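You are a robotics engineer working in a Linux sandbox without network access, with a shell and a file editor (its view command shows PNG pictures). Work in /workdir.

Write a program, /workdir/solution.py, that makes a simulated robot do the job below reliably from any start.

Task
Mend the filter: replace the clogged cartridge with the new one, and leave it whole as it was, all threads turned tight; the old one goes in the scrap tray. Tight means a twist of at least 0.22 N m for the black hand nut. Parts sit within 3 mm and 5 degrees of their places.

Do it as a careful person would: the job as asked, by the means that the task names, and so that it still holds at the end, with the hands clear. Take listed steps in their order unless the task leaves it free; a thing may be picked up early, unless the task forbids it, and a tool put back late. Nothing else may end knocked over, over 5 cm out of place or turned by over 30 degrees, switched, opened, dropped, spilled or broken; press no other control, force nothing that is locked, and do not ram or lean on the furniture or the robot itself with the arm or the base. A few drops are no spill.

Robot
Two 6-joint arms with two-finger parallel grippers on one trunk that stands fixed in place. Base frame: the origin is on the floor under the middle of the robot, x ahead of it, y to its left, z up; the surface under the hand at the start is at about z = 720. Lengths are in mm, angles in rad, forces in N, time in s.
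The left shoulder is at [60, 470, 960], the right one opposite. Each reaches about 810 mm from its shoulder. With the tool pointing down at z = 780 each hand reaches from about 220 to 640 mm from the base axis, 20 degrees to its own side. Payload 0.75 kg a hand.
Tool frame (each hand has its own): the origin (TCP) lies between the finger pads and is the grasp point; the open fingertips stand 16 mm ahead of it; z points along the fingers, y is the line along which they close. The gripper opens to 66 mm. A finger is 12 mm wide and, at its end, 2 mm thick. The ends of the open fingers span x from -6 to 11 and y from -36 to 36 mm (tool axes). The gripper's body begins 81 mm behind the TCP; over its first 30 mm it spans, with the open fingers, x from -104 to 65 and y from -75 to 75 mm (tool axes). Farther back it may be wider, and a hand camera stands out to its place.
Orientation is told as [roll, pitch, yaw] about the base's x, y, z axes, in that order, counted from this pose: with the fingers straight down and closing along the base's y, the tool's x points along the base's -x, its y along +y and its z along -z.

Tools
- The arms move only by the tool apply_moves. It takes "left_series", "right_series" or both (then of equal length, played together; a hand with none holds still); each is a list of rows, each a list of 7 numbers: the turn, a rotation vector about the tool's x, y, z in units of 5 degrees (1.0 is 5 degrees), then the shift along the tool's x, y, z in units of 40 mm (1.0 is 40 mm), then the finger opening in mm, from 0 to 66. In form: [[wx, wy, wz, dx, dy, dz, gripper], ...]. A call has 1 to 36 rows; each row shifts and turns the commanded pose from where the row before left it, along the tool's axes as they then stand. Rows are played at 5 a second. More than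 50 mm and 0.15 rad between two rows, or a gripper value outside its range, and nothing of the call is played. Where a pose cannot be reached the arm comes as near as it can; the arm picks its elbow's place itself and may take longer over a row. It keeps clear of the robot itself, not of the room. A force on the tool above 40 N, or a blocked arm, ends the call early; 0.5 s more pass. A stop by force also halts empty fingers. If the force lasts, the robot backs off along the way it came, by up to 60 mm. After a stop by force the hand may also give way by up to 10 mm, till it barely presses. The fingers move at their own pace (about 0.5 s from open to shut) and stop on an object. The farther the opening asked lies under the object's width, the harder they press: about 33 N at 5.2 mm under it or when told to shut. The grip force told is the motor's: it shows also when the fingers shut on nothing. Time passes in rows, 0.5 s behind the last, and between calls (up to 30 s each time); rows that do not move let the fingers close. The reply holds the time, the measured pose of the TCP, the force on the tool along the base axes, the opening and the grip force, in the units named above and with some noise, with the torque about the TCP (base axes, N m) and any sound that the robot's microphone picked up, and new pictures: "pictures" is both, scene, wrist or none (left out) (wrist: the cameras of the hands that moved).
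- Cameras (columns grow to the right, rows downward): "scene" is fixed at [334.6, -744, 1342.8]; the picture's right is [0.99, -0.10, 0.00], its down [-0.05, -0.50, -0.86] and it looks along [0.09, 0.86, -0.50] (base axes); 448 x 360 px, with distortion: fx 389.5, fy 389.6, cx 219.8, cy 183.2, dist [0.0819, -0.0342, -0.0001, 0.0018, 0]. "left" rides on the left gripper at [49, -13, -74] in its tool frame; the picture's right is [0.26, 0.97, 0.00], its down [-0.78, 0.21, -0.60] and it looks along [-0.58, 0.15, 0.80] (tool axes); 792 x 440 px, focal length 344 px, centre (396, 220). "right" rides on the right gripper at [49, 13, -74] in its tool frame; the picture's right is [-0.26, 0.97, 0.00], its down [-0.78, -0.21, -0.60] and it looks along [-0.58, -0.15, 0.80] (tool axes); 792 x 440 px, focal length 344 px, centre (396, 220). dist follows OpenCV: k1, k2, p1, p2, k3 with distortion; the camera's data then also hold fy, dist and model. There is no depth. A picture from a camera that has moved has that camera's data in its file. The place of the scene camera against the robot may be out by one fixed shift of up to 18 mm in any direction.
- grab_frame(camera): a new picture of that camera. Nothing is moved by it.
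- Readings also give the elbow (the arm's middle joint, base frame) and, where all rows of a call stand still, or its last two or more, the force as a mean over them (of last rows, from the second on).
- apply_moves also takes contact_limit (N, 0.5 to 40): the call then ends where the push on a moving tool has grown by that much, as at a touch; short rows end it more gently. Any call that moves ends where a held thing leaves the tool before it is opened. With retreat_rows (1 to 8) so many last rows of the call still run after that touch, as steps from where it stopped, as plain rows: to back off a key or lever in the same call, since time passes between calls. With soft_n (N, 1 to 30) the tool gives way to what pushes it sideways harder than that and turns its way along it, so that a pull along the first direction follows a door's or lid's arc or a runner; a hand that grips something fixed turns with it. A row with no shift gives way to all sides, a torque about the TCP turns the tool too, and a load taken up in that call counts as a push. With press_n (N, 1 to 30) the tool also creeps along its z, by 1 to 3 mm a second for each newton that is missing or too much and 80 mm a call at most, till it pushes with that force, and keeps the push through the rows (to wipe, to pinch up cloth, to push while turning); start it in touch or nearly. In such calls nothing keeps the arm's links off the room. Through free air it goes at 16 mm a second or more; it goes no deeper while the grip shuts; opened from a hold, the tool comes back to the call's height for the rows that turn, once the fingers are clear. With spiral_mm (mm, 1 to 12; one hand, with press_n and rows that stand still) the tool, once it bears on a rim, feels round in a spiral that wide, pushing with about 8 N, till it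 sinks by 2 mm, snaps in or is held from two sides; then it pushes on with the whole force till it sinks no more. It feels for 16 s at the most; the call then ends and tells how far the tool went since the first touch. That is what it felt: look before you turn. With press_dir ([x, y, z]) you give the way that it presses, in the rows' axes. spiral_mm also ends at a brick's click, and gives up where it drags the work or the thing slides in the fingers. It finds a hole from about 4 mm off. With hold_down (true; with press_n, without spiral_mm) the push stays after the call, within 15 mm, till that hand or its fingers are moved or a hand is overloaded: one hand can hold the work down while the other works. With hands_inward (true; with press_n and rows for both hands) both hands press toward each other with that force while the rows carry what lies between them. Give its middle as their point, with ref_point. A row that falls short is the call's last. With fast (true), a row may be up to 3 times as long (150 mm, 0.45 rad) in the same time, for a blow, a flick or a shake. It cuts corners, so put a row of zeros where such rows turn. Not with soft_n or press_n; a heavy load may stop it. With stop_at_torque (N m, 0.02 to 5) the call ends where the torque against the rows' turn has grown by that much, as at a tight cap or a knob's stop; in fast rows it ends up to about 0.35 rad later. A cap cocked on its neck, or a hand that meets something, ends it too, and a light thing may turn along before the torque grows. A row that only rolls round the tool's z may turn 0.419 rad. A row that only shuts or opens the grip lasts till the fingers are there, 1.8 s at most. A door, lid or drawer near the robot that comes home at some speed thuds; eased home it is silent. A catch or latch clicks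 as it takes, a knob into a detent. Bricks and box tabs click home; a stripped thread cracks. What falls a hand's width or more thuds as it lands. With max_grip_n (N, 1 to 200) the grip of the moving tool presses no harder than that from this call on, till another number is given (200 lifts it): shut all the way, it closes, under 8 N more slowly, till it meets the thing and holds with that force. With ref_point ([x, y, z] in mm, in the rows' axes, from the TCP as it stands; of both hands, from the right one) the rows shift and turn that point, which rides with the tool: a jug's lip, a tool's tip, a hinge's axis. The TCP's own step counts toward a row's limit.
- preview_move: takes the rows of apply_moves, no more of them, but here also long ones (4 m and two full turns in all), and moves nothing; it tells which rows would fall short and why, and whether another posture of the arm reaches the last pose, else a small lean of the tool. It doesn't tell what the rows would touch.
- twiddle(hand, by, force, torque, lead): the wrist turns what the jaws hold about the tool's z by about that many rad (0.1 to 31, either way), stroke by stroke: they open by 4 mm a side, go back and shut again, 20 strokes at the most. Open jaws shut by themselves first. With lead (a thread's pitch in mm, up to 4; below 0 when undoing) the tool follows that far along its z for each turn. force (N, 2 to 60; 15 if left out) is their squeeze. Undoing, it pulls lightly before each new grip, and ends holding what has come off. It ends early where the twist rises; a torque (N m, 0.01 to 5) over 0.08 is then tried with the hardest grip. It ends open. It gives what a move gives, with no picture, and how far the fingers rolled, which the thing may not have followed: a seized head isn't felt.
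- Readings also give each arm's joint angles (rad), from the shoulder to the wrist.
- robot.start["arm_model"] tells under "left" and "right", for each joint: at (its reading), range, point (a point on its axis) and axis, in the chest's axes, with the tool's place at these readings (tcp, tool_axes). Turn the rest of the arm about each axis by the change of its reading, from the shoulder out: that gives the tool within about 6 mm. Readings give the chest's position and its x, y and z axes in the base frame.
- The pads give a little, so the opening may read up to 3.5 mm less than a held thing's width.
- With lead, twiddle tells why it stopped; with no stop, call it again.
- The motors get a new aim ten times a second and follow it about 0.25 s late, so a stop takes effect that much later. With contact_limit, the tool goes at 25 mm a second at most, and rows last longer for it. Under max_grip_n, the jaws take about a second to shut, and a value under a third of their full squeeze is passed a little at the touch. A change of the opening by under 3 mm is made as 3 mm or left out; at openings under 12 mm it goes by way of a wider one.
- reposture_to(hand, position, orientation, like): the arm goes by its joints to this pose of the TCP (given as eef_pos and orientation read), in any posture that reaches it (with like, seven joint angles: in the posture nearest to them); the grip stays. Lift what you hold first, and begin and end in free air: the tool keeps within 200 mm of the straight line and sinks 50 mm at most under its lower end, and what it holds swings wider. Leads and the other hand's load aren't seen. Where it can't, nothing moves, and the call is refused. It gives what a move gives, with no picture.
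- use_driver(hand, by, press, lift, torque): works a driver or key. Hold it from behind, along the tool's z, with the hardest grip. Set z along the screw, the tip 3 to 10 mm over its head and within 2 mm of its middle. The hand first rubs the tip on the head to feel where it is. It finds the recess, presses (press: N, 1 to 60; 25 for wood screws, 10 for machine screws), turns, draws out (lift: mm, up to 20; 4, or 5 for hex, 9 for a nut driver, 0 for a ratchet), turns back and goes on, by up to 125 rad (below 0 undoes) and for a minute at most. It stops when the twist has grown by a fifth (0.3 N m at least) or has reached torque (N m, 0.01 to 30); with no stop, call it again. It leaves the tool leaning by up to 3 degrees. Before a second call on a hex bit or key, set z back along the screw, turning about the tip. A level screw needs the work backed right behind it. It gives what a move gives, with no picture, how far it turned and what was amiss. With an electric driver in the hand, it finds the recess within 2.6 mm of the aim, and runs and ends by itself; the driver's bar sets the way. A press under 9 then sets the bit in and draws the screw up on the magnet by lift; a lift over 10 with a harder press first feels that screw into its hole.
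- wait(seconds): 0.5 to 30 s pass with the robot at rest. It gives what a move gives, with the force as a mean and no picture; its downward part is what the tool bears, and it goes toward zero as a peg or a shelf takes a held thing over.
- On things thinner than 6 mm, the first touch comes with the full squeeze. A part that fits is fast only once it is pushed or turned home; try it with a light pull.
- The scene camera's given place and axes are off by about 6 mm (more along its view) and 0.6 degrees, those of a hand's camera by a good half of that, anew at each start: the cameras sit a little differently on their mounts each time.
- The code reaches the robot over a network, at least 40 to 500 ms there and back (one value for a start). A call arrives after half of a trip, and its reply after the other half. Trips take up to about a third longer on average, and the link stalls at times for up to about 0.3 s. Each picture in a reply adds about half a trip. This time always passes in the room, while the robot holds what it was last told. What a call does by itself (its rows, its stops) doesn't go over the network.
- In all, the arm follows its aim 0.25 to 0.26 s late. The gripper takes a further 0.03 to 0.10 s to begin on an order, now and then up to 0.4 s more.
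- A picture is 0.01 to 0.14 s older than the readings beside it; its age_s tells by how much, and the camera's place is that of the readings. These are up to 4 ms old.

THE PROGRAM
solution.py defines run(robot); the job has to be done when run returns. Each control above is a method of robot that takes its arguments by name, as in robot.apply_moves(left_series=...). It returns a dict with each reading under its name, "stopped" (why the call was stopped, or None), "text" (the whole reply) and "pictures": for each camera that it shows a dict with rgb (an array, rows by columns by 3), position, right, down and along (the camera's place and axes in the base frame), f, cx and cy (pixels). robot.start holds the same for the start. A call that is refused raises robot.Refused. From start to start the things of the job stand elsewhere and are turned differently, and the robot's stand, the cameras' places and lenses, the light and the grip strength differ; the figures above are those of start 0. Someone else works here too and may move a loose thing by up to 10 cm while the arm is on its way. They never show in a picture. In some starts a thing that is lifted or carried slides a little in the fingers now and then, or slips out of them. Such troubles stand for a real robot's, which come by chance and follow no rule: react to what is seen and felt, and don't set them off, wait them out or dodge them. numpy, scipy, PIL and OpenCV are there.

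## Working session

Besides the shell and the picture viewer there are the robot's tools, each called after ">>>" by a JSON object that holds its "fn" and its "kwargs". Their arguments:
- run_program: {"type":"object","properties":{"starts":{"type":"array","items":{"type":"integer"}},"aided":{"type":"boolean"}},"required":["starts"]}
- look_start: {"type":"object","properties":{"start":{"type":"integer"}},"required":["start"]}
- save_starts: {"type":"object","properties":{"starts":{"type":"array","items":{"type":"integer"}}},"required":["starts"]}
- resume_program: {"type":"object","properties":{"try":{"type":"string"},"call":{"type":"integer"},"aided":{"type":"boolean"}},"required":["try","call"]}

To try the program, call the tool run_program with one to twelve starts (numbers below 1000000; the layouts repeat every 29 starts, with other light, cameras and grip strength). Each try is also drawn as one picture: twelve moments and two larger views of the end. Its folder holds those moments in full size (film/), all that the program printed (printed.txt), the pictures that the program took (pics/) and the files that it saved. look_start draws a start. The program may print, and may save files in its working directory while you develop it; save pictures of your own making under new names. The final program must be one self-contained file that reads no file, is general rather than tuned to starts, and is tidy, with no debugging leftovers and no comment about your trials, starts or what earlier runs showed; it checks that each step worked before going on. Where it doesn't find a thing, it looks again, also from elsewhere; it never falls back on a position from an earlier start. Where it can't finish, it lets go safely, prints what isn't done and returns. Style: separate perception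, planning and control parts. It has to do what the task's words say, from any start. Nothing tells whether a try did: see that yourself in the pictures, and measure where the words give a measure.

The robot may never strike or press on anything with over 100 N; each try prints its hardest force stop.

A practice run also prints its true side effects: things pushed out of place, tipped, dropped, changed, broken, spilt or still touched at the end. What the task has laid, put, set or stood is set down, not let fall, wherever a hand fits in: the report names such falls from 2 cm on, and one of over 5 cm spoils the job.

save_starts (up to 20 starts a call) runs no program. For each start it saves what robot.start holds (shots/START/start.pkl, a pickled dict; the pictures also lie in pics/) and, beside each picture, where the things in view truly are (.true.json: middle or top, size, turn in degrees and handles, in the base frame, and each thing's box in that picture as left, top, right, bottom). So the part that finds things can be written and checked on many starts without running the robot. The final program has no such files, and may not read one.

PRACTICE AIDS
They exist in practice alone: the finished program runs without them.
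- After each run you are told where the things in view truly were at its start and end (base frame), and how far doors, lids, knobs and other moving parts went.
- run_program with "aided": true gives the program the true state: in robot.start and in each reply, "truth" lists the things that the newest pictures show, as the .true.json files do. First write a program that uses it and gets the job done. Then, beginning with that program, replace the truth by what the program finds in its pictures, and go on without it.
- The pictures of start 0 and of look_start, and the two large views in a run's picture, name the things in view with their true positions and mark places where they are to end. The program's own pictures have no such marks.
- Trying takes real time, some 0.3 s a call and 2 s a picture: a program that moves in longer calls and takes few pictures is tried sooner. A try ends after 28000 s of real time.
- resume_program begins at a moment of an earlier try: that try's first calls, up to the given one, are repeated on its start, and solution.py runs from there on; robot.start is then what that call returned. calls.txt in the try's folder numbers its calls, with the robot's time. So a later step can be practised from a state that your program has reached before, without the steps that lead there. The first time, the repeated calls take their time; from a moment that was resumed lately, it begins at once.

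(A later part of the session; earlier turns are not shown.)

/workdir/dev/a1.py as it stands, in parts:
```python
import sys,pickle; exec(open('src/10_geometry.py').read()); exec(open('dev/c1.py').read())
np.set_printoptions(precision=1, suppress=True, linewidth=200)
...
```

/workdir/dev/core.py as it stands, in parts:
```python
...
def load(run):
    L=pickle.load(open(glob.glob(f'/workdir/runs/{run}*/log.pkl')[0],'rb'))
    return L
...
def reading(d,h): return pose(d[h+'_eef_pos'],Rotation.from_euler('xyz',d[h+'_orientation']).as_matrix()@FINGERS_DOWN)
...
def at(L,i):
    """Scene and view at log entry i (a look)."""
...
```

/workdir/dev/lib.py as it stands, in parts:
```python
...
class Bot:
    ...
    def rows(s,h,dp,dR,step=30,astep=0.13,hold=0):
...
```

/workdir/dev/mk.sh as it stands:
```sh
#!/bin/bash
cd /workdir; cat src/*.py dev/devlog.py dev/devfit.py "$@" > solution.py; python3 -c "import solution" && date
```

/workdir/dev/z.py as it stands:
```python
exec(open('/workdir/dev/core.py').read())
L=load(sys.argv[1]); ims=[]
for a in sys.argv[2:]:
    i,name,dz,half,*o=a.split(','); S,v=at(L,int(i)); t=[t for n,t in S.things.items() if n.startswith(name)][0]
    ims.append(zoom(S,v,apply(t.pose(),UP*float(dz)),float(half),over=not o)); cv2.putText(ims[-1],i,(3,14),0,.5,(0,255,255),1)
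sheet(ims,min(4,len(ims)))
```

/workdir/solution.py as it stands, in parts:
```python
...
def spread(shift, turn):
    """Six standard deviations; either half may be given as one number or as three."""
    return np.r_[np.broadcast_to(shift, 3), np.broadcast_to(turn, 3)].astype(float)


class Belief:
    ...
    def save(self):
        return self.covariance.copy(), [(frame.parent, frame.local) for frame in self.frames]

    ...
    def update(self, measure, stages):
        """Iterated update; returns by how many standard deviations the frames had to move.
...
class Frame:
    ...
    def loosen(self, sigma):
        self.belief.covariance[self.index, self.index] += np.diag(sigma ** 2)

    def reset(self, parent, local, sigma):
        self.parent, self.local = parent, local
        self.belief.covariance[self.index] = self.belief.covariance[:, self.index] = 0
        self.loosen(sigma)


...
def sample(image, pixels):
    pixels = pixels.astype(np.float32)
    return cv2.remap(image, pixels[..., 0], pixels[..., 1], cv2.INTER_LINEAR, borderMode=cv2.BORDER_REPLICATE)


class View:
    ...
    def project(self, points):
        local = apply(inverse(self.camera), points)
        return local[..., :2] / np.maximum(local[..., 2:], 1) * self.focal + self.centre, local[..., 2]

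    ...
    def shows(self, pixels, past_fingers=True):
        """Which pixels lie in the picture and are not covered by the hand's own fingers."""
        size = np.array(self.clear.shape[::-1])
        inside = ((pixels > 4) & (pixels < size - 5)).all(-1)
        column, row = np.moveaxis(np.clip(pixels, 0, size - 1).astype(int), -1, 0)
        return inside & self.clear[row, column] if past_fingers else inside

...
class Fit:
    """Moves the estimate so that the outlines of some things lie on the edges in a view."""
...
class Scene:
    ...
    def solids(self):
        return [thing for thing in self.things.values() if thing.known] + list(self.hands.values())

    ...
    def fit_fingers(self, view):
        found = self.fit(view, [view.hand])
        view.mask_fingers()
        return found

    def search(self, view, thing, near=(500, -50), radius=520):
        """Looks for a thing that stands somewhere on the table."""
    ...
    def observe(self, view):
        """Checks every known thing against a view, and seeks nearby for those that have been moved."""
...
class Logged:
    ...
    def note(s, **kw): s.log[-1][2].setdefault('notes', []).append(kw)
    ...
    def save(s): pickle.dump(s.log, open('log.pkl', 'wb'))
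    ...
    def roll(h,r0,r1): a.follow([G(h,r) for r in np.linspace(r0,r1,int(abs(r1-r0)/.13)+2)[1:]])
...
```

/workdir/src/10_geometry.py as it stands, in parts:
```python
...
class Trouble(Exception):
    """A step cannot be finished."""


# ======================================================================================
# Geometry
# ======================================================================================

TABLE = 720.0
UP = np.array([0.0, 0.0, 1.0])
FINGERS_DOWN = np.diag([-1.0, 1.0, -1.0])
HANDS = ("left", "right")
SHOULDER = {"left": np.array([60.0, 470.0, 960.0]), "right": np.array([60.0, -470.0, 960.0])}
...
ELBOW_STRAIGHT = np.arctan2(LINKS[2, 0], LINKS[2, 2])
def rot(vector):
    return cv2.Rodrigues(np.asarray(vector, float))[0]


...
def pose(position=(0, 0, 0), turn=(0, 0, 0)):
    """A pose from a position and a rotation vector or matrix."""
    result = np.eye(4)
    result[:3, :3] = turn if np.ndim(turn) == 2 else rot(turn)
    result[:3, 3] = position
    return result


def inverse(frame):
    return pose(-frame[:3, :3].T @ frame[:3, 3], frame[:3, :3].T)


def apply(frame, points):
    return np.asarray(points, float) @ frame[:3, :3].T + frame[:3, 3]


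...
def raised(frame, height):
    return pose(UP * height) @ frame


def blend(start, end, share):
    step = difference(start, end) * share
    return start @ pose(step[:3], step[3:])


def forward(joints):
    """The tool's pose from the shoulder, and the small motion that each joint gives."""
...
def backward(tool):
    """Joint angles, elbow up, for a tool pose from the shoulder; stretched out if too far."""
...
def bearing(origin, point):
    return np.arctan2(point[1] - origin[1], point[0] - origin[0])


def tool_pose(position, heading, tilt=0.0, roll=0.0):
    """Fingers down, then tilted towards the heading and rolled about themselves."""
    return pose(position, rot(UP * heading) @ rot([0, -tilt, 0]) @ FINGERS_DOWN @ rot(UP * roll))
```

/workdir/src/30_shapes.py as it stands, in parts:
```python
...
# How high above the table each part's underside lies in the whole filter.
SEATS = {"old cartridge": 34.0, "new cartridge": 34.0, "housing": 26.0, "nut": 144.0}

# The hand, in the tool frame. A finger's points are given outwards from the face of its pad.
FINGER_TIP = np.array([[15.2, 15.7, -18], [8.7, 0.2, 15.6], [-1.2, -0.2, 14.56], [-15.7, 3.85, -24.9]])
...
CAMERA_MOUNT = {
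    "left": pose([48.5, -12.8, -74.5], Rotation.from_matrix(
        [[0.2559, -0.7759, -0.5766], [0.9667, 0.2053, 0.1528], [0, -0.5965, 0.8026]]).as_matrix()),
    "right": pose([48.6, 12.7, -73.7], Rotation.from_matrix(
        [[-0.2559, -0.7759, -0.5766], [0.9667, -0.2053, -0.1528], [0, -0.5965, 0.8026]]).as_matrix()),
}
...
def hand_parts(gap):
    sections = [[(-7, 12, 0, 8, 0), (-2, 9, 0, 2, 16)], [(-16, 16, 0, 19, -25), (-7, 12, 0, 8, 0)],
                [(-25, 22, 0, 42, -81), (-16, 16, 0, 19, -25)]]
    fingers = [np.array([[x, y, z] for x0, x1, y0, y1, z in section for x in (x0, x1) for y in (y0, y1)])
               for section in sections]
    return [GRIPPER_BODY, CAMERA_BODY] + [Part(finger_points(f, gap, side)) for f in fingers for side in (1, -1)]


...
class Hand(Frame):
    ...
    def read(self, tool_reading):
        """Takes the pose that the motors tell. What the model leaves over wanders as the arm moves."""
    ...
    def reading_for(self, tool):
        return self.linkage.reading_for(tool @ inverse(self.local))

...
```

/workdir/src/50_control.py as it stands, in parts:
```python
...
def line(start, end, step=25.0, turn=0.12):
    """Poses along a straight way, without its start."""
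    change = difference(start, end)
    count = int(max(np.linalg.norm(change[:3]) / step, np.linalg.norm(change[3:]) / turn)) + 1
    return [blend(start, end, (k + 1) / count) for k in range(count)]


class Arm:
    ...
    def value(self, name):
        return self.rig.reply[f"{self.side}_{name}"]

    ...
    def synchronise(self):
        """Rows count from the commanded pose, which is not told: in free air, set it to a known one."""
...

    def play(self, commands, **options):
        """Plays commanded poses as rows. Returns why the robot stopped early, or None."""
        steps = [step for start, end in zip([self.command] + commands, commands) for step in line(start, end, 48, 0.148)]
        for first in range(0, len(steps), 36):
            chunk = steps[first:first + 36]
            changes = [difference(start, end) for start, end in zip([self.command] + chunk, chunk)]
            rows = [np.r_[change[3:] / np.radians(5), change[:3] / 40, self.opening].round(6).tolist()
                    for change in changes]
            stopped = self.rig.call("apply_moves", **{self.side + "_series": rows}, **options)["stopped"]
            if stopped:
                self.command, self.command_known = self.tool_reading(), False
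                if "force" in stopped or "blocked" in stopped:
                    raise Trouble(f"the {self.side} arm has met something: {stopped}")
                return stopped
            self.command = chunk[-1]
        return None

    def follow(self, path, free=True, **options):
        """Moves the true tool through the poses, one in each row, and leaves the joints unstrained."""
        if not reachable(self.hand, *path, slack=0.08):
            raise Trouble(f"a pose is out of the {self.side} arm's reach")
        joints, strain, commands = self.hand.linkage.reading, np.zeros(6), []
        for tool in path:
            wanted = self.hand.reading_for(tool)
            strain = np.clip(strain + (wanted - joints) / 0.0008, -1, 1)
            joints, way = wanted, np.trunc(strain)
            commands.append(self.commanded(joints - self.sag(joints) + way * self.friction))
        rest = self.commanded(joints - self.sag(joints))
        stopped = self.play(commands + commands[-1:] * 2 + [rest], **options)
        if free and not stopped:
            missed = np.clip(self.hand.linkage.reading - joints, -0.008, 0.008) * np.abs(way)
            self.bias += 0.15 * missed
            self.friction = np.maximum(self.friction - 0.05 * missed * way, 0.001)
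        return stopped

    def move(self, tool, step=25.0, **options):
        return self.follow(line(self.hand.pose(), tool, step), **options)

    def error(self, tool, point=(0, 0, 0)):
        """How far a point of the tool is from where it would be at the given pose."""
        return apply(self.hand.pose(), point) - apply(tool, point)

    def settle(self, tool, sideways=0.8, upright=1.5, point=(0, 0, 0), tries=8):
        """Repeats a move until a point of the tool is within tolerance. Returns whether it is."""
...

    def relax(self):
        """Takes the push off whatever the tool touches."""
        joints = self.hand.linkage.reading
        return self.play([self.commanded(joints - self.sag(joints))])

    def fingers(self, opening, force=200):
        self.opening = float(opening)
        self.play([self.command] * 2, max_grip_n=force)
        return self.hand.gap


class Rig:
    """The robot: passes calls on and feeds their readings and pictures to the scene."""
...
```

```bash
cd /workdir; cat > dev/k1.py <<'E'
exec(open('/workdir/dev/core.py').read())
L=load(sys.argv[1]); cmd={}; rows={h:[] for h in HANDS}
for i,(nm,kw,d) in enumerate(L):
    if nm=='reposture_to': cmd[kw['hand']]=pose(kw['position'],Rotation.from_euler('xyz',kw['orientation']).as_matrix()@FINGERS_DOWN)
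    if nm=='apply_moves':
        for h in HANDS:
            for r in kw.get(h+'_series',[]): cmd[h]=cmd[h]@pose(np.array(r[3:6])*40,np.array(r[:3])*np.radians(5))
            if h+'_series' in kw:
                q=backward(pose(-SHOULDER[h])@reading(d,h)); qc=backward(pose(-SHOULDER[h])@cmd[h]); T,Sx=forward(q)
                F=np.array(d[h+'_ft_force']); M=np.array(d[h+'_wrist_torque'])*1000+np.cross(T[:3,3],F)
                tau=Sx.T@np.r_[F,M]
                lev=-(Sx[2]+np.cross(Sx[3:].T,apply(T,UP*-110))[:,2])
                rows[h].append(np.r_[i,qc-q,tau,lev])
for h in HANDS:
    A=np.array(rows[h]); print(h,len(A))
    for j in range(6):
        X=np.c_[A[:,1+j],A[:,13+j],np.ones(len(A))]; y=A[:,7+j]; c=np.linalg.lstsq(X,y,rcond=None)[0]
        print(j,'K %.0f lev %.2f c %.0f'%tuple(c),'res %.0f of %.0f'%((y-X@c).std(),y.std()),'lag sd %.4f'%A[:,1+j].std())
E
python3 dev/k1.py 014; python3 - <<'E'
exec(open('/workdir/dev/core.py').read())
L=load('014'); print(L[246][0],L[245][2]['text']); print(L[245][2].keys())
E
tail -5 runs/014_start25/calls.txt | cut -c1-200; tail -22 runs/014_start25/printed.txt
```

```text
left 7
0 K 230949 lev 0.00 c -389 res 205 of 303 lag sd 0.0010
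1 K 387032 lev 24.34 c -5227 res 979 of 1367 lag sd 0.0079
2 K -135081 lev -78.18 c 23730 res 1695 of 2010 lag sd 0.0063
3 K -31356 lev 4.03 c -36 res 99 of 125 lag sd 0.0024
4 K -107902 lev -32.16 c 1146 res 1330 of 1467 lag sd 0.0043
5 K -4611 lev 12077652375184396.00 c 35 res 28 of 40 lag sd 0.0020
right 189
0 K -42133 lev 0.00 c 5 res 268 of 273 lag sd 0.0013
1 K -2110 lev -0.25 c -189 res 1277 of 1277 lag sd 0.0045
2 K 65377 lev -32.84 c 10067 res 2407 of 2443 lag sd 0.0065
3 K -9378 lev -4.25 c 8 res 143 of 143 lag sd 0.0014
4 K -50361 lev -8.74 c 136 res 1313 of 1392 lag sd 0.0092
5 K 25 lev 0.00 c 6 res 46 of 46 lag sd 0.0134
grab_frame clock: 528.5
left_eef_pos: [253.3, 101.4, 996.2]
left_orientation: [-0.032, -0.525, -0.927]
left_ft_force: [-1.2, 0.3, 0.3]
left_wrist_torque: [-0.01, -0.01, -0.01]
left_finger_gap: 65.9
left_finger_force: 0.0
left_joint angles: [1.117, -0.091, 0.0, 1.984, -0.094, 0.728, 0.236]
left_elbow: [74.0, 440.9, 1264.2]
right_eef_pos: [383.9, -73.9, 894.4]
right_orientation: [-0.038, 0.005, -1.749]
right_ft_force: [11.0, 11.8, 1.1]
right_wrist_torque: [-0.15, 0.31, -0.01]
right_finger_gap: 49.8
right_finger_force: 0.1
right_joint angles: [0.871, 0.625, 0.0, 1.197, 0.037, 1.333, 2.611]
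right_elbow: [204.2, -299.1, 1169.1]
right joints allow a turn about the tool's z of: [0.349, -5.585]
chest position: [-0.1, 0.2, 960.2]
chest axes: [[1.0, 0.0, 0.0], [0.0, 1.0, 0.0], [0.0, 0.0, 1.0]]
dict_keys(['stopped', 'text', 'clock', 'left_eef_pos', 'left_orientation', 'left_ft_force', 'left_wrist_torque', 'left_finger_gap', 'left_finger_force', 'left_joint angles', 'left_elbow', 'right_eef_pos', 'right_orientation', 'right_ft_force', 'right_wrist_torque', 'right_finger_gap', 'right_finger_force', 'right_joint angles', 'right_elbow', "right joints allow a turn about the tool's z of", 'chest position', 'chest axes', 'truth', 'pictures'])
242 515.9 s apply_moves
243 518.1 s apply_moves
244 526.2 s apply_moves
245 528.5 s apply_moves
246 528.8 s grab_frame
      T ter base [385.0, -113.0, 797.0] y-103.0 t0 | hand nut [386.0, -70.0, 886.0] y113.0 t1 |
#214 r base ok 304 0.56 1.9
    base [389.3 -74.3 720. ] yaw -102.9
    nut [389.4 -74.1 869.4] yaw -128.9
#219 shut t 463.1 [389.9 -75.  894.4] F [-10.1, -10.9, 0.6] Tz -0.01 gap 35.7 q5 2.603 
#221 turned t 473.1 [390.2 -75.1 896.6] F [4.1, 4.0, 0.4] Tz -0.02 gap 35.7 q5 -2.598 
#222 l left ok 176 0.94 0.1 | base ok 163 0.55 1.7 | new  ok 63 0.78 0.4 | tray ok 155 0.76 0.5
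      T ter base [384.0, -113.0, 797.0] y-102.0 t0 | hand nut [387.0, -71.0, 887.0] y50.0 t0 |
#223 pull t 475.5 [390.5 -74.9 898.7] F [7.9, 8.9, 2.4] Tz -0.05 gap 35.7 q5 -2.590 
      T ter base [384.0, -113.0, 797.0] y-102.0 t0 | hand nut [387.0, -71.0, 888.0] y50.0 t0 |
#230 r base ok 307 0.59 1.7
    base [388.4 -73.1 720. ] yaw -101.5
    nut [388.5 -72.9 869.6] yaw -132.7
#235 shut t 500.4 [388.8 -73.2 894. ] F [-3.6, -5.0, -0.1] Tz -0.04 gap 35.7 q5 2.604 
#237 turned t 510.4 [388.4 -71.9 895.4] F [7.2, 9.1, 1.6] Tz 0.03 gap 35.7 q5 -2.592 
#238 l left ok 176 0.94 0.1 | base ok 160 0.59 1.0 | new  ok 63 0.79 0.4 | tray ok 155 0.76 0.5
      T ter base [385.0, -112.0, 797.0] y-100.0 t0 | hand nut [384.0, -69.0, 886.0] y-13.0 t1 |
#239 pull t 512.8 [389.5 -71.4 898.5] F [8.1, 9.0, 1.4] Tz -0.01 gap 35.7 q5 -2.583 
      T ter base [385.0, -112.0, 797.0] y-100.0 t0 | hand nut [385.0, -68.0, 888.0] y-14.0 t1 |
#246 r base ok 310 0.54 1.4
    base [387.8 -72.7 720. ] yaw -100.3
    nut [387.9 -72.4 869.8] yaw -134.8
```

```bash
cd /workdir; python3 - <<'E'
import cv2,glob,numpy as np
fs=sorted(glob.glob('runs/007_start2*/pics/*.png')); print(len(fs))
E
python3 dev/z.py 014 12,base,60,110,n 19,base,60,110,n 32,nut,15,35 46,nut,15,35 45,nut,15,35 100,nut,15,35 246,nut,15,35 246,nut,15,35,n && echo ok
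```

```text
116
ok
```

View /workdir/dev/m.png

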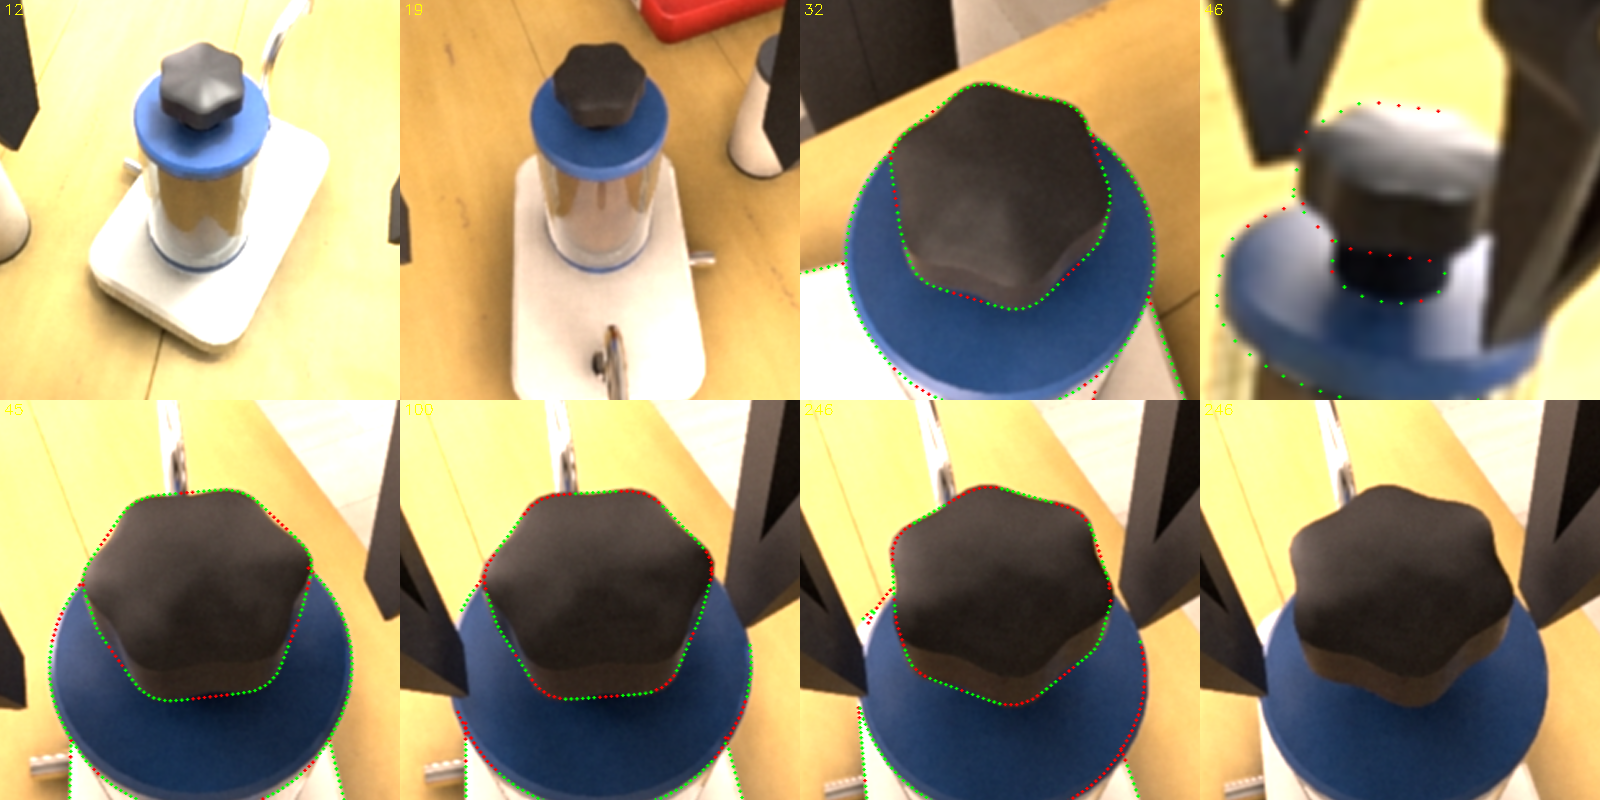

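```bash
cd /workdir; mkdir -p bak; cp -r src bak/src_0929a
python3 - <<'E'
import re
def sub(f,a,b):
    s=open(f).read(); assert s.count(a)==1,(f,a,s.count(a)); open(f,'w').write(s.replace(a,b))
sub('src/10_geometry.py','''    """A step cannot be finished."""
''','''    """A step cannot be finished."""


class Lost(Trouble):
    """A thing is not, or no longer, where it was believed to be."""
''')
sub('src/10_geometry.py','''def blend(start''','''def swung(frame, centre, angle):
    """The pose, turned about the upright line through a point."""
    return pose(centre, UP * angle) @ pose(-centre) @ frame


def lean(frame):
    """The angle between the frame's z axis and the upright line."""
    return np.arccos(min(abs(frame[2, 2]), 1.0))


def righted(frame):
    """The nearest turn whose z axis points up."""
    axis = np.cross(frame[:3, 2], UP)
    size = np.linalg.norm(axis)
    return rot(axis / max(size, 1e-9) * np.arctan2(size, frame[2, 2])) @ frame[:3, :3]


def blend(start''')
sub('src/50_control.py','''    def play(self, commands, **options):
        """Plays commanded poses as rows. Returns why the robot stopped early, or None."""
        steps = [step for start, end in zip([self.command] + commands, commands) for step in line(start, end, 48, 0.148)]''','''    def play(self, commands, turn=0.148, **options):
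        """Plays commanded poses as rows. Returns why the robot stopped early, or None."""
        steps = [step for start, end in zip([self.command] + commands, commands) for step in line(start, end, 48, turn)]''')
sub('src/50_control.py','''    def follow(self, path, free=True, **options):
        """Moves the true tool through the poses, one in each row, and leaves the joints unstrained."""''','''    def follow(self, path, free=True, strained=False, **options):
        """Moves the true tool through the poses, one in each row; at the end the joints' strain is taken off."""''')
sub('src/50_control.py','''commands + commands[-1:] * 2 + [rest], **options)''','''commands + commands[-1:] * 2 + ([] if strained else [rest]), **options)''')
sub('src/50_control.py','''    def relax(self):''','''    def roll(self, angle, pace=0.41, **options):
        """Turns the last joint alone, by so much in each row."""
        count = int(abs(angle) / pace) + 1
        return self.play([self.command @ pose(turn=UP * angle * (k + 1) / count) for k in range(count)], 0.415, **options)

    def press(self, depth):
        """Bears down on what the tool touches, with about 1.2 N for each mm."""
        return self.follow([raised(self.hand.pose(), -depth)], free=False, strained=True)

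    def feel(self, tool, beyond=12.0, step=4.5):
        """Goes down in short steps to a pose and beyond it. Returns whether something has stopped the tool."""
        height = self.error(tool)[2]
        while height > -beyond:
            before, height = self.error(tool)[2], height - step
            self.follow([raised(tool, height)], free=False)
            reached = self.error(tool)[2]
            if reached - height > 4 and before - reached < 0.45 * step:
                return True
        return False

    def relax(self):''')
E
cat > src/60_planning.py <<'E'


# ======================================================================================
# Planning: reach, clearance, viewpoints, grasps, free places and ways
# ======================================================================================

JOINT_RANGE = np.array([[-2.9, -1.0, ELBOW_STRAIGHT + 0.28, -2.9, 0.3, -2.93], [2.9, 1.1, 2.7, 2.9, 2.09, 2.93]])
REST = {"left": tool_pose((270, 320, 1060), -0.62, 0.2), "right": tool_pose((270, -320, 1060), 0.62, 0.2)}
CARRY_LEVEL = TABLE + ROD_TOP + 14  # the underside of a carried thing clears everything that stands about
GRIP_HEIGHT = {"nut": 22.0, "housing": 92.0, "old cartridge": 76.0, "new cartridge": 76.0}


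def reachable(hand, *tools, slack=0.0):
    return all((JOINT_RANGE[0] - slack < joints).all() and (joints < JOINT_RANGE[1] + slack).all()
               for joints in map(hand.reading_for, tools))


def awkwardness(hand, tool):
    """Grows as the wrist is twisted or the elbow stretched; infinite out of reach."""
    if not reachable(hand, tool):
        return np.inf
    joints = hand.reading_for(tool)
    return 0.4 * abs(joints[3]) + 0.1 * abs(joints[5]) + 1.5 * max(0.0, 0.75 + ELBOW_STRAIGHT - joints[2])


def heading_to(hand, point):
    return bearing(SHOULDER[hand.name], point)


def range_to(hand, point):
    return np.hypot(*(point[:2] - SHOULDER[hand.name][:2]))


def backed(tool, distance):
    return tool @ pose(UP * -distance)


def looking_at(hand, point, distance, tilt, swing=0.0):
    """A tool pose that shows a point in the open part of the picture, between the fingertips."""
    sight = CAMERA_MOUNT[hand.name][:3, :3] @ [0, -0.15, 1]
    tool = tool_pose((0, 0, 0), heading_to(hand, point) + swing, tilt)
    return pose(point - apply(tool, CAMERA_MOUNT[hand.name][:3, 3] + sight * distance)) @ tool


def entry_depth(thing):
    """How far the tool is drawn back from its grasp for the fingertips to be clear of the thing."""
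    return thing.height - GRIP_HEIGHT[thing.name] + 28


def within_reach(hand, tool):
    """The pose, drawn towards the shoulder as far as is needed."""
    inward = pose(rot(UP * heading_to(hand, tool[:3, 3])) @ [-12, 0, 0])
    for _ in range(20):
        if reachable(hand, tool):
            break
        tool = inward @ tool
    return tool


class Place:
    """Where a thing's underside is to stand: an offset from the thing that bears it, or a point on the table."""

    def __init__(self, support, offset):
        self.support, self.offset = support, np.array(offset, float)
        self.on_rod = support is not None and support.name == "base"

    def position(self):
        return apply(self.support.pose(), self.offset) if self.support else self.offset

    def headroom(self):
        """How far a thing has to go straight up to be free of the place."""
        return CARRY_LEVEL - self.position()[2] if self.on_rod else 45.0


def place_of(thing):
    return Place(thing.parent, thing.local[:3, 3])


class Planner:
    def __init__(self, scene):
        self.scene = scene

    # ---- clearance and ways ----

    def clearance(self, hand, tools, ignore=(), gap=None):
        """The least distance of the hand and its load, at any of the poses, from all other things."""
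        held = [thing for thing in self.scene.things.values() if thing.parent is hand]
        own = [(pose(), part) for part in hand_parts(gap or hand.gap)]
        own += [(thing.local, part) for thing in held if thing not in ignore for part in thing.parts]
        own_points = np.vstack([apply(frame, part.skin) for frame, part in own])
        swept = np.vstack([apply(tool, own_points) for tool in tools])
        least = 4 * (swept[:, 2].min() - TABLE)  # the table's height is known far better than the things' places
        for other in self.scene.solids():
            if other is not hand and other not in held and other not in ignore:
                frame, parts = other.pose(), other.parts
                local = apply(inverse(frame), swept)
                points = apply(frame, np.vstack([part.skin for part in parts]))
                points = np.vstack([apply(inverse(tool), points) for tool in tools])
                distances = [part.distances(local).max(1).min() for part in parts]
                distances += [part.distances(apply(inverse(place), points)).max(1).min() for place, part in own]
                least = min(least, min(distances) - (25 if isinstance(other, Hand) else 0))
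        return least

    def route(self, hand, goal, margin=25.0):
        """Poses from here to the goal: straight if that is clear, else over the top. None if there is no way."""
        start = hand.pose()
        margin = min(margin, self.clearance(hand, [start, goal]) - 1)
        if margin < 1 or not reachable(hand, goal):
            return None
        top = max(start[2, 3], goal[2, 3])
        for height in [None, *np.arange(top, 1140, 35)]:
            corners = [start, goal]
            if height:
                corners[1:1] = [within_reach(hand, raised(end, height - end[2, 3])) for end in corners]
            path = [tool for a, b in zip(corners, corners[1:]) for tool in line(a, b)]
            if reachable(hand, *path, slack=0.05) and self.clearance(hand, path) >= margin:
                return path
        return None

    def way_to_view(self, hand, point, distance, tilt, swing=0.0, margin=30.0):
        """A route to the viewpoint nearest to the wished one that can be had."""
        for farther in (0, 30, 60, 100, 150, 220):
            for more in (0, 0.12, -0.12, 0.25, -0.25, 0.4):
                tool = looking_at(hand, point, distance + farther, tilt + more, swing)
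                if reachable(hand, tool) and tool[2, 3] > 915 and self.clearance(hand, [tool]) > margin:
                    path = self.route(hand, tool)
                    if path:
                        return path
        return None

    # ---- grasps and places ----

    def stance(self, hand, thing, frame, grasp, headroom):
        """The easiest clear way for a hand to hold a round thing that has the given pose: (cost, tool).

        The grasp is the tool's pose in the thing's frame; it may be turned freely about the thing's axis.
        """
        options = []
        for angle in np.arange(36) * np.pi / 18:
            tool = frame @ pose(turn=UP * angle) @ grasp
            if abs(tool[2, 1]) < 0.25 and reachable(hand, tool):
                tools = [tool, backed(tool, entry_depth(thing)), raised(tool, headroom / 2), raised(tool, headroom)]
                options.append((max(awkwardness(hand, one) for one in tools) + abs(tool[2, 1]), tools))
        ignore = [thing, *self.scene.hands.values()] + [other for other in self.scene.things.values()
                                                        if other.name in SEATS and other.parent
                                                        and np.hypot(*(other.position() - frame[:3, 3])[:2]) < 10]
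        for cost, tools in sorted(options, key=lambda option: option[0]):
            if cost < np.inf and self.clearance(hand, tools, ignore, 66.0) > 10:
                return cost, tools[0]
        return np.inf, None

    def placing(self, hand, thing, place, grasp=None):
        """The easiest way to stand a thing at a place: (cost, tool)."""
        frame = pose(place.position(), UP * heading_to(hand, place.position()))
        return self.stance(hand, thing, frame, inverse(thing.local) if grasp is None else grasp, place.headroom())

    def grasp(self, thing, onward=None):
        """The easiest (hand, tool) to take a thing with, such that it can be stood at the place; or None."""
        best, choice = np.inf, None
        tilts = (0.0, 0.08, 0.16, 0.3, 0.45, 0.6) if thing.name == "nut" else (0.15, 0.3, 0.45, 0.6, 0.75, 0.9, 1.05)
        for hand in self.scene.hands.values():
            frame = pose(thing.position(), UP * heading_to(hand, thing.position()))
            for tilt in tilts:
                grasp = tool_pose(UP * GRIP_HEIGHT[thing.name], 0, tilt)
                cost, tool = self.stance(hand, thing, frame, grasp, place_of(thing).headroom()) if tilt < best else (np.inf, None)
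                if onward and cost < np.inf:
                    cost += self.placing(hand, thing, onward, grasp)[0]
                if cost + tilt < best:
                    best, choice = cost + tilt, (hand, tool)
        return choice

    def free_places(self, thing):
        """Places on bare table top for a thing, with a cost for lying near the others; the best first."""
        cells = self.scene.cells.reshape(-1, 3)
        room = 10 * cv2.distanceTransform(np.pad(self.scene.bare, 1).astype(np.uint8), cv2.DIST_L2, 5)[1:-1, 1:-1].ravel()
        cost = np.where(room > thing.radius + 22, 0.01 * np.maximum(0, 100 - room), np.inf)
        for other in self.scene.things.values():
            if other.known and other is not thing:
                corners = apply(other.pose(), np.vstack([part.skin for part in other.parts]))
                apart = np.linalg.norm(cells[:, None, :2] - corners[:, :2], axis=2).min(1)
                cost += np.where(apart > thing.radius + 35, 0.008 * np.maximum(0, 150 - apart), np.inf)
                cost[np.linalg.norm(cells - other.position(), axis=1) < other.radius * (other.name == "tray")] = np.inf
        return cells, cost

    def parking(self, thing, hands, usable):
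        """The best free place, near the thing and within easy reach of the hands, that passes a test."""
        cells, cost = self.free_places(thing)
        cost += 0.002 * np.linalg.norm(cells - thing.position(), axis=1) + 0.003 * np.maximum(0, cells[:, 0] - 480)
        for hand in hands:
            ranges = np.linalg.norm(cells[:, :2] - SHOULDER[hand.name][:2], axis=1)
            cost += 0.006 * np.maximum(0, np.abs(ranges - 420) - 70)
        for _ in range(30):
            best = cost.argmin()
            if cost[best] < np.inf and usable(Place(None, cells[best])):
                return Place(None, cells[best])
            cost[np.linalg.norm(cells - cells[best], axis=1) < 30] = np.inf
        raise Trouble(f"there is no free place for the {thing.name}")

    def stroke(self, hand, centre, tilt):
        """The tool in the middle of a stroke round the rod, and how far it can swing to either side."""
        middle, span = tool_pose(centre, heading_to(hand, centre), tilt), 0.0
        for angle in np.arange(0.2, 2.7, 0.2):
            if not reachable(hand, swung(middle, centre, angle), swung(middle, centre, -angle)):
                break
            span = angle
        return middle, span
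E
python3 - <<'E'
def sub(f,a,b):
    s=open(f).read(); assert s.count(a)==1,(f,a,s.count(a)); open(f,'w').write(s.replace(a,b))
sub('/workdir/src/30_shapes.py','''"housing": 26.0, "nut": 144.0}
''','''"housing": 26.0, "nut": 144.0}
ROD_TOP, TRAY_FLOOR, THREAD_PITCH, THREAD_LENGTH = 154.0, 4.0, 1.25, 7.2
''')
E
cat > src/70_job.py <<'E'


# ======================================================================================
# The job, part 1: moving about and looking
# ======================================================================================

SURVEY_POINTS = [(430, -40), (560, -200), (560, 170), (380, -240), (380, 170), (520, -400), (650, -30)]


class Looking:
    def __init__(self, robot):
        self.rig = Rig(robot)
        self.scene, self.arms = self.rig.scene, self.rig.arms
        self.planner = Planner(self.scene)
        self.base, self.housing, self.nut, self.old, self.new, self.tray = self.scene.things.values()

    def other(self, arm):
        return self.arms["left" if arm.side == "right" else "right"]

    def nearest(self, point):
        return sorted(self.arms.values(), key=lambda arm: range_to(arm.hand, point))

    def go(self, arm, path):
        if path is None:
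            raise Trouble(f"the {arm.side} hand has no free way")
        if not arm.command_known:
            arm.synchronise()
        return arm.follow(path)

    def travel(self, arm, goal):
        return self.go(arm, self.planner.route(arm.hand, goal))

    def rest(self, arm):
        if np.linalg.norm(arm.error(REST[arm.side])) > 30:
            self.travel(arm, REST[arm.side])

    def look(self, arm, seek=()):
        """Takes a picture; tells for each thing whether it showed where it is now believed to be."""
        view = self.rig.view(arm)
        if arm.hand.gap > 62 and not any(thing.parent is arm.hand for thing in self.scene.things.values()):
            self.scene.fit_fingers(view)
        results = self.scene.observe(view)
        for thing in seek:
            if not thing.known:
                results[thing.name] = self.scene.search(view, thing)
        return results

    def look_at(self, arm, point, distance, tilt, swing=0.0, seek=()):
        path = self.planner.way_to_view(arm.hand, np.array(point, float), distance, tilt, swing)
        if path is None:
            return {}
        self.go(arm, path)
        return self.look(arm, seek)

    def find(self, *things):
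        """Looks over the table, with either hand and from several sides, until all the things are known."""
        for swing in (0.0, 0.5, -0.5):
            for x, y in SURVEY_POINTS:
                if all(thing.known for thing in things):
                    return
                point = np.array([x, y, TABLE + 40])
                arm = self.nearest(point)[0]
                self.rest(self.other(arm))
                self.look_at(arm, point, 450, 0.05, swing, things)
        missing = [thing.name for thing in things if not thing.known]
        if missing:
            raise Trouble("cannot find the " + " and the ".join(missing))

    def survey(self):
        """Finds the things, then shows each arm the filter from several sides to learn that arm's errors."""
        wanted = (self.base, self.tray, self.new)
        for arm in self.arms.values():
            arm.synchronise()
            self.look(arm, wanted)
        for arm in self.arms.values():
            arm.move(REST[arm.side])
        self.find(*wanted)
        for arm in self.arms.values():
            self.rest(self.other(arm))
            for distance, tilt, swing in ((380, 0.35, 0), (300, 0.0, 0.6), (300, 0.0, -0.6), (290, -0.15, 0)):
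                self.look_at(arm, self.base.position() + UP * 80, distance, tilt, swing)
        for arm in self.arms.values():
            self.rest(arm)
E
cat > src/72_handling.py <<'E'


# ======================================================================================
# The job, part 2: taking things and standing them somewhere
# ======================================================================================

WIDTH = {"nut": 35.5, "housing": 58.6, "old cartridge": 42.6, "new cartridge": 42.6}  # as the fingers read it
NUDGED = spread((1.0, 1.0, 0), (0, 0, 0.02))


class Handling(Looking):
    def watch(self, arm, point):
        """Has the other hand look at what this one does."""
        return self.look_at(self.other(arm), point, 330, 0.42)

    def reach(self, arm, thing, tool):
        """Brings the open fingers round a thing, checking on the way in that it is still there."""
        planned = thing.position()

        def aim(back):
            return backed(pose(thing.position() - planned) @ tool, back)

        for back in (entry_depth(thing) + 65, entry_depth(thing)):
            self.travel(arm, within_reach(arm.hand, aim(back)))
            if not self.look(arm).get(thing.name):
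                raise Lost(f"the {thing.name} is not seen")
            if np.linalg.norm(thing.position() - planned) > 12:
                return False
        arm.settle(aim(entry_depth(thing) - 4), 0.8, 3)
        arm.move(aim(entry_depth(thing) - 24), 10)
        if not arm.settle(aim(entry_depth(thing) - 24), 1.5, 4, tries=2):
            raise Trouble(f"the fingers do not go round the {thing.name}")
        arm.move(aim(0), 10)
        return arm.settle(aim(0), 1.0, 2, tries=4) or np.linalg.norm(arm.error(aim(0))) < 3

    def grip(self, arm, thing):
        if abs(arm.fingers(0) - WIDTH[thing.name]) > 3.5:
            arm.fingers(66)
            raise Lost(f"the {thing.name} is not between the fingers")

    def attach(self, arm, thing):
        """From now on the thing goes with the hand, whose pads have centred it."""
        local = inverse(arm.hand.pose()) @ thing.pose()
        local[1, 3] -= apply(local, UP * GRIP_HEIGHT[thing.name])[1]
        thing.reset(arm.hand, local, spread(1.0, (0.015, 0.015, 0.03)))

    def lift(self, arm, thing, place):
        """Draws a held thing straight out of its place."""
        start = arm.hand.pose()
        for height in (8, 20):
            arm.follow(line(arm.hand.pose(), raised(start, height), 4), free=False)
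            if arm.error(start)[2] < height - 5.5:
                return False
            if place.on_rod:
                self.base.loosen(NUDGED)
                self.look(self.other(arm))
        arm.move(raised(start, place.headroom()), 15)
        return True

    def take(self, thing, onward):
        """Takes a thing in a grasp with which it can be stood at the place. Returns the arm."""
        for _ in range(4):
            choice = self.planner.grasp(thing, onward)
            if choice is None:
                raise Trouble(f"the {thing.name} cannot be reached")
            arm, place = self.arms[choice[0].name], place_of(thing)
            self.rest(self.other(arm))
            if self.reach(arm, thing, choice[1]):
                if place.on_rod:
                    self.watch(arm, thing.position() + UP * 60)
                self.grip(arm, thing)
                self.attach(arm, thing)
                if not self.lift(arm, thing, place):
                    raise Trouble(f"the {thing.name} does not come off")
                return arm
        raise Trouble(f"the {thing.name} cannot be taken")

    def standing(self, thing, place):
        """The tool pose, turned least from the present one, at which the held thing stands at the place."""
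        return pose(place.position(), righted(thing.pose())) @ inverse(thing.local)

    def line_up(self, arm, thing, place, height, tolerance):
        """Holds a thing upright at a height over its place, as both cameras see it."""
        for _ in range(5):
            self.look(arm)
            seen = self.look(self.other(arm))
            tool = raised(self.standing(thing, place), height)
            foot = thing.local[:3, 3]
            if np.hypot(*arm.error(tool, foot)[:2]) < tolerance and lean(thing.pose()) < 0.02:
                return seen
            arm.settle(tool, 0.7 * tolerance, 2.5, foot)
        return seen

    def carry(self, arm, thing, place):
        """Carries a held thing over a place and lets it down until it bears on it."""
        tool = self.planner.placing(arm.hand, thing, place)[1]
        if tool is None:
            raise Trouble(f"the place for the {thing.name} cannot be reached")
        self.rest(self.other(arm))
        self.travel(arm, within_reach(arm.hand, raised(arm.hand.pose(), max(0, CARRY_LEVEL - thing.position()[2]))))
        self.travel(arm, within_reach(arm.hand, raised(tool, CARRY_LEVEL - place.position()[2])))
        self.watch(arm, place.position() + UP * (100 if place.on_rod else 70))
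        if place.on_rod:
            self.line_up(arm, thing, place, place.headroom() - 4, 0.8)
            if thing is not self.nut:
                arm.move(raised(self.standing(thing, place), place.headroom() - 24), 5)
                if not arm.settle(raised(self.standing(thing, place), place.headroom() - 24), 2, 4, tries=2):
                    raise Trouble(f"the {thing.name} does not go over the rod")
                arm.move(raised(self.standing(thing, place), 28), 12)
                self.line_up(arm, thing, place, 26, 0.8)
        else:
            arm.move(raised(self.standing(thing, place), 45))
            self.line_up(arm, thing, place, 45, 4)
            arm.move(raised(self.standing(thing, place), 8), 10)
        if not arm.feel(self.standing(thing, place)):
            raise Trouble(f"the {thing.name} finds nothing to stand on")
        arm.relax()
        self.look(self.other(arm))
        return thing.position()[2] - place.position()[2]

    def release(self, arm, thing, place):
        """Lets a thing go where it stands and draws the fingers off it."""
        frame = pose(np.r_[thing.position()[:2], place.position()[2]], righted(thing.pose()))
        arm.fingers(66)
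        thing.reset(place.support, inverse(place.support.pose()) @ frame if place.support else frame,
                    spread((1.5, 1.5, 1.0 if place.on_rod else 0), (0, 0, 0.05)))
        arm.move(backed(arm.hand.pose(), entry_depth(thing) + 4), 15)
        return self.look(arm).get(thing.name)

    def put(self, arm, thing, place):
        if abs(self.carry(arm, thing, place)) > 2.5:
            raise Trouble(f"the {thing.name} does not go home")
        self.release(arm, thing, place)

    def park(self, arm, thing):
        place = self.planner.parking(thing, [arm.hand], lambda spot: self.planner.placing(arm.hand, thing, spot)[0] < 1)
        self.put(arm, thing, place)

    def seat(self, thing):
        return Place(self.base, UP * SEATS[thing.name])
E
cat > dev/devfit.py <<'E'
np.set_printoptions(precision=1, suppress=True, linewidth=200)
_run0=Fit.run; FITS=[]
def _run(s,*a,**k):
    r=_run0(s,*a,**k)
    if r is not None and not (r and isinstance(s.things[0],Hand)): FITS.append('%s%s %d %.2f %.1f'%(s.things[0].name[:4].strip(),'' if r else ' NO',s.count,s.support,s.surprise))
    return r
Fit.run=_run
def snapshot(J):
    S=J.scene
    return dict(cov=S.belief.covariance.copy(),frames=[(S.belief.frames.index(f.parent) if f.parent else None,f.local) for f in S.belief.frames],known=[t.known for t in S.things.values()],
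        readings=[h.linkage.reading for h in S.hands.values()],gaps=[h.gap for h in S.hands.values()],bare=S.bare.copy(),wood=dict(S.wood),
        arms=[{k:np.copy(v) if isinstance(v,np.ndarray) else v for k,v in vars(a).items() if k not in('rig','hand')} for a in J.arms.values()])
def restore(J,st):
    S=J.scene; F=S.belief.frames; S.belief.covariance=st['cov'].astype(float)
    for f,(p,l) in zip(F,st['frames']): f.parent=None if p is None else F[p]; f.local=l
    for t,k in zip(S.things.values(),st['known']): t.known=k
    for h,r,g in zip(S.hands.values(),st['readings'],st['gaps']): h.linkage.reading=r; h.gap=g
    S.bare=st['bare']; S.wood=st['wood']
    for a,v in zip(J.arms.values(),st['arms']): vars(a).update(v)
_look0=Looking.look
def _look(s,arm,*a,**k):
    FITS.clear(); r=_look0(s,arm,*a,**k); rb=s.rig.robot
    print('#%d'%(len(rb.log)-1),arm.side[0],' | '.join(FITS[:9]),*['  [%s %s lean %.1f]'%(t.name[:4],t.position()-s.base.position(),np.degrees(lean(t.pose()))) for t in s.scene.things.values() if isinstance(t.parent,Hand)])
    if VERBOSE: truth(s.rig,VERBOSE)
    rb.note(state=snapshot(s))
    return r
Looking.look=_look
VERBOSE=[]
def traced(cls,*names):
    for n in names:
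        def wrap(f,n=n):
            def g(s,*a,**k):
                rig=s.rig; tag=' '.join(getattr(x,'name',getattr(x,'side','')) if not isinstance(x,(int,float)) else '%.2f'%x for x in a)
                if cls is not Arm: print('#%d t%.0f > %s %s'%(len(rig.robot.log)-1,rig.reply['clock'],n,tag))
                r=f(s,*a,**k)
                if cls is Arm: state(s,'%s %s -> %s'%(n,tag,str(r)[:60]))
                elif isinstance(r,(bool,float,np.bool_)): print('    < %s %s'%(n,r))
                return r
            return g
        if hasattr(cls,n): setattr(cls,n,wrap(getattr(cls,n)))
def show(S,names):
    for n in names:
        t=S.things[n]; print('   ',n,t.position(),'yaw %.1f'%np.degrees(np.arctan2(t.pose()[1,0],t.pose()[0,0])))
def truth(rig,names):
    d=rig.robot.log[-1][2]; ts=d.get('truth',[]); b=[t for t in ts if 'base' in t['name']]; o=np.zeros(3)
    if b: y=np.radians(b[0]['yaw']); o=np.array(b[0]['centre'])-rot(UP*y)@[43.3,9,77]
    print('      T',*['%s %s y%s t%s |'%(t['name'][:9],np.array(t['centre'])-(o if 'base' not in t['name'] else 0),t['yaw'],t.get('tilt')) for t in ts if 'centre' in t and any(n in t['name'] for n in names)])
def state(arm,tag=''):
    print('#%d'%(len(arm.rig.robot.log)-1),tag,arm.hand.position(),'Fz',arm.value('ft_force')[2],'Tz',arm.value('wrist_torque')[2],'gap',arm.hand.gap,'q5 %.3f'%arm.hand.linkage.reading[5],(arm.rig.reply['stopped'] or '')[:120])
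E
cat > dev/snap.py <<'E'
# usage: snap.py RUN INDEX  -> dev/snapdata.py holding the state at that look
exec(open('/workdir/dev/core.py').read())
import base64,zlib
L=load(sys.argv[1]); i=int(sys.argv[2]); st=[n['state'] for n in L[i][2]['notes'] if 'state' in n][-1]
if 'arms' not in st:
    cmd={}
    for nm,kw,d in L[:i+1]:
        if nm=='reposture_to': cmd[kw['hand']]=pose(kw['position'],Rotation.from_euler('xyz',kw['orientation']).as_matrix()@FINGERS_DOWN)
        if nm=='apply_moves':
            for h in HANDS:
                for r in kw.get(h+'_series',[]): cmd[h]=cmd[h]@pose(np.array(r[3:6])*40,np.array(r[:3])*np.radians(5))
    st['arms']=[dict(command=cmd[h],command_known=True,opening=float(round(g))) for h,g in zip(HANDS,st['gaps'])]
    bare=False
    for j in range(8,30):
        if L[j][2].get('notes'):
            S,v=at(L,j); px=v.project(S.cells)[0]; bare=bare|(v.shows(px)&(sample(v.maps['wood'],px)>.7))
    st['bare']=bare; st['wood']=S.wood
def plain(x):
    if isinstance(x,np.ndarray): return ('nd',x.tolist(),str(x.dtype))
    if isinstance(x,np.generic): return x.item()
    if isinstance(x,dict): return {k:plain(v) for k,v in x.items()}
    if isinstance(x,(list,tuple)): return [plain(v) for v in x]
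    return x
open('/workdir/dev/snapdata.py','w').write('''import base64,zlib
def unplain(x):
    if isinstance(x,tuple): return np.array(x[1],x[2])
    if isinstance(x,dict): return {k:unplain(v) for k,v in x.items()}
    if isinstance(x,list): return [unplain(v) for v in x]
    return x
SNAP=unplain(pickle.loads(zlib.decompress(base64.b64decode(%r))))
'''%base64.b64encode(zlib.compress(pickle.dumps(plain(st),2))))
cv2.imwrite('/workdir/dev/bare.png',cv2.resize(st['bare'].astype(np.uint8)*255,None,fx=5,fy=5,interpolation=0))
E
python3 dev/snap.py 014 246
cat > dev/x2.py <<'E'
traced(Handling,'reach','lift','take','line_up','carry','release','put','park')
traced(Arm,'feel','fingers','relax','press')
VERBOSE[:]=['base','nut','housing','clogged']
def explore(J):
    restore(J,SNAP); a,o=J.nearest(J.base.position()); nut=J.nut
    J.grip(a,nut); place=place_of(nut); J.attach(a,nut); print(J.lift(a,nut,place)); J.look(a); J.park(a,nut)
    a=J.take(J.housing,None); J.look(a); J.look(J.other(a)); J.park(a,J.housing)
    for x in (a,J.other(a)):
        J.rest(J.other(x)); J.look_at(x,J.base.position()+UP*80,260,.3)
    tray=Place(J.tray,UP*TRAY_FLOOR)
    a=J.take(J.old,None); J.look(a); J.look(J.other(a)); J.park(a,J.old)
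    for x in (a,J.other(a)):
        J.rest(J.other(x)); J.look_at(x,J.base.position()+UP*80,260,.4); J.look_at(x,J.base.position()+UP*40,230,-.2)
def run(robot):
    robot=Logged(robot)
    try: explore(Handling(robot))
    except Exception: traceback.print_exc()
    finally: robot.save()
E
dev/mk.sh dev/snapdata.py dev/x2.py
cat > dev/t3.py <<'E'
import sys; sys.path.insert(0,'/workdir')
from solution import *
import glob
L=pickle.load(open(glob.glob('/workdir/runs/014*/log.pkl')[0],'rb'))
class R: start=L[246][2]; Refused=Exception
J=Handling(Logged(R)); restore(J,SNAP); a=J.arms['right']; J.attach(a,J.nut)
t=time.time(); p=J.planner.parking(J.nut,[a.hand],lambda s:J.planner.placing(a.hand,J.nut,s)[0]<1); print(p.offset,time.time()-t)
J.nut.reset(None,pose(p.offset),spread(1,0))
for th,on in ((J.housing,None),(J.old,Place(J.tray,UP*4)),(J.new,J.seat(J.new))):
    t=time.time(); c=J.planner.grasp(th,on); print(th.name,c and (c[0].name,lean(c[1]),c[0].reading_for(c[1])),time.time()-t)
E
python3 dev/t3.py
```

```text
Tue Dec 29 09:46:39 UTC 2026Traceback (most recent call last):
  File "/workdir/dev/t3.py", line 6, in <module>
    J=Handling(Logged(R)); restore(J,SNAP); a=J.arms['right']; J.attach(a,J.nut)
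               ~~~~~~^^^
  File "/workdir/solution.py", line 1278, in __init__
    s.r = robot; s.start = robot.start; s.Refused = robot.Refused; s.log = []; s.rec('start', {}, robot.start)
                                                                               ~~~~~^^^^^^^^^^^^^^^^^^^^^^^^^^
  File "/workdir/solution.py", line 1281, in rec
    d['pictures'] = {c: {**{k: v for k, v in p.items() if k != 'rgb'}, 'png': cv2.imencode('.png', p['rgb'][..., ::-1])[1]} for c, p in (r.get('pictures') or {}).items()}
                                                                                                   ~^^^^^^^
KeyError: 'rgb'
```

```bash
cd /workdir; sed -i 's/class R: start=L\[246\]\[2\]/class R: start=dict(L[246][2],pictures={})/' dev/t3.py; python3 dev/t3.py
```

```text
Traceback (most recent call last):
  File "/workdir/dev/t3.py", line 6, in <module>
    J=Handling(Logged(R)); restore(J,SNAP); a=J.arms['right']; J.attach(a,J.nut)
  File "/workdir/solution.py", line 1060, in __init__
    self.rig = Rig(robot)
               ~~~^^^^^^^
  File "/workdir/solution.py", line 829, in __init__
    self.take(robot.start)
    ~~~~~~~~~^^^^^^^^^^^^^
  File "/workdir/solution.py", line 834, in take
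    arm.hand.read(arm.tool_reading())
                  ~~~~~~~~~~~~~~~~^^
  File "/workdir/solution.py", line 720, in tool_reading
    turn = Rotation.from_euler("xyz", self.value("orientation")).as_matrix() @ FINGERS_DOWN
                                      ~~~~~~~~~~^^^^^^^^^^^^^^^
  File "/workdir/solution.py", line 717, in value
    return self.rig.reply[f"{self.side}_{name}"]
           ~~~~~~~~~~~~~~^^^^^^^^^^^^^^^^^^^^^^^
KeyError: 'left_orientation'
```

```bash
cd /workdir; sed -i 's/L\[246\]\[2\]/L[245][2]/' dev/t3.py; python3 dev/t3.py
```

```text
[ 480. -310.  720.] 0.24834036827087402
housing ('right', np.float64(0.1500000000000003), array([ 0.9,  0.6,  1.5,  0. ,  1. , -0. ])) 0.10478568077087402
old cartridge ('left', np.float64(0.6), array([-1. ,  0.8,  1.3,  0. ,  0.5, -0.1])) 0.27997851371765137
new cartridge ('right', np.float64(0.3000000000000001), array([ 0.7,  1. ,  0.8,  0.2,  1.1, -0.6])) 0.3481407165527344
```

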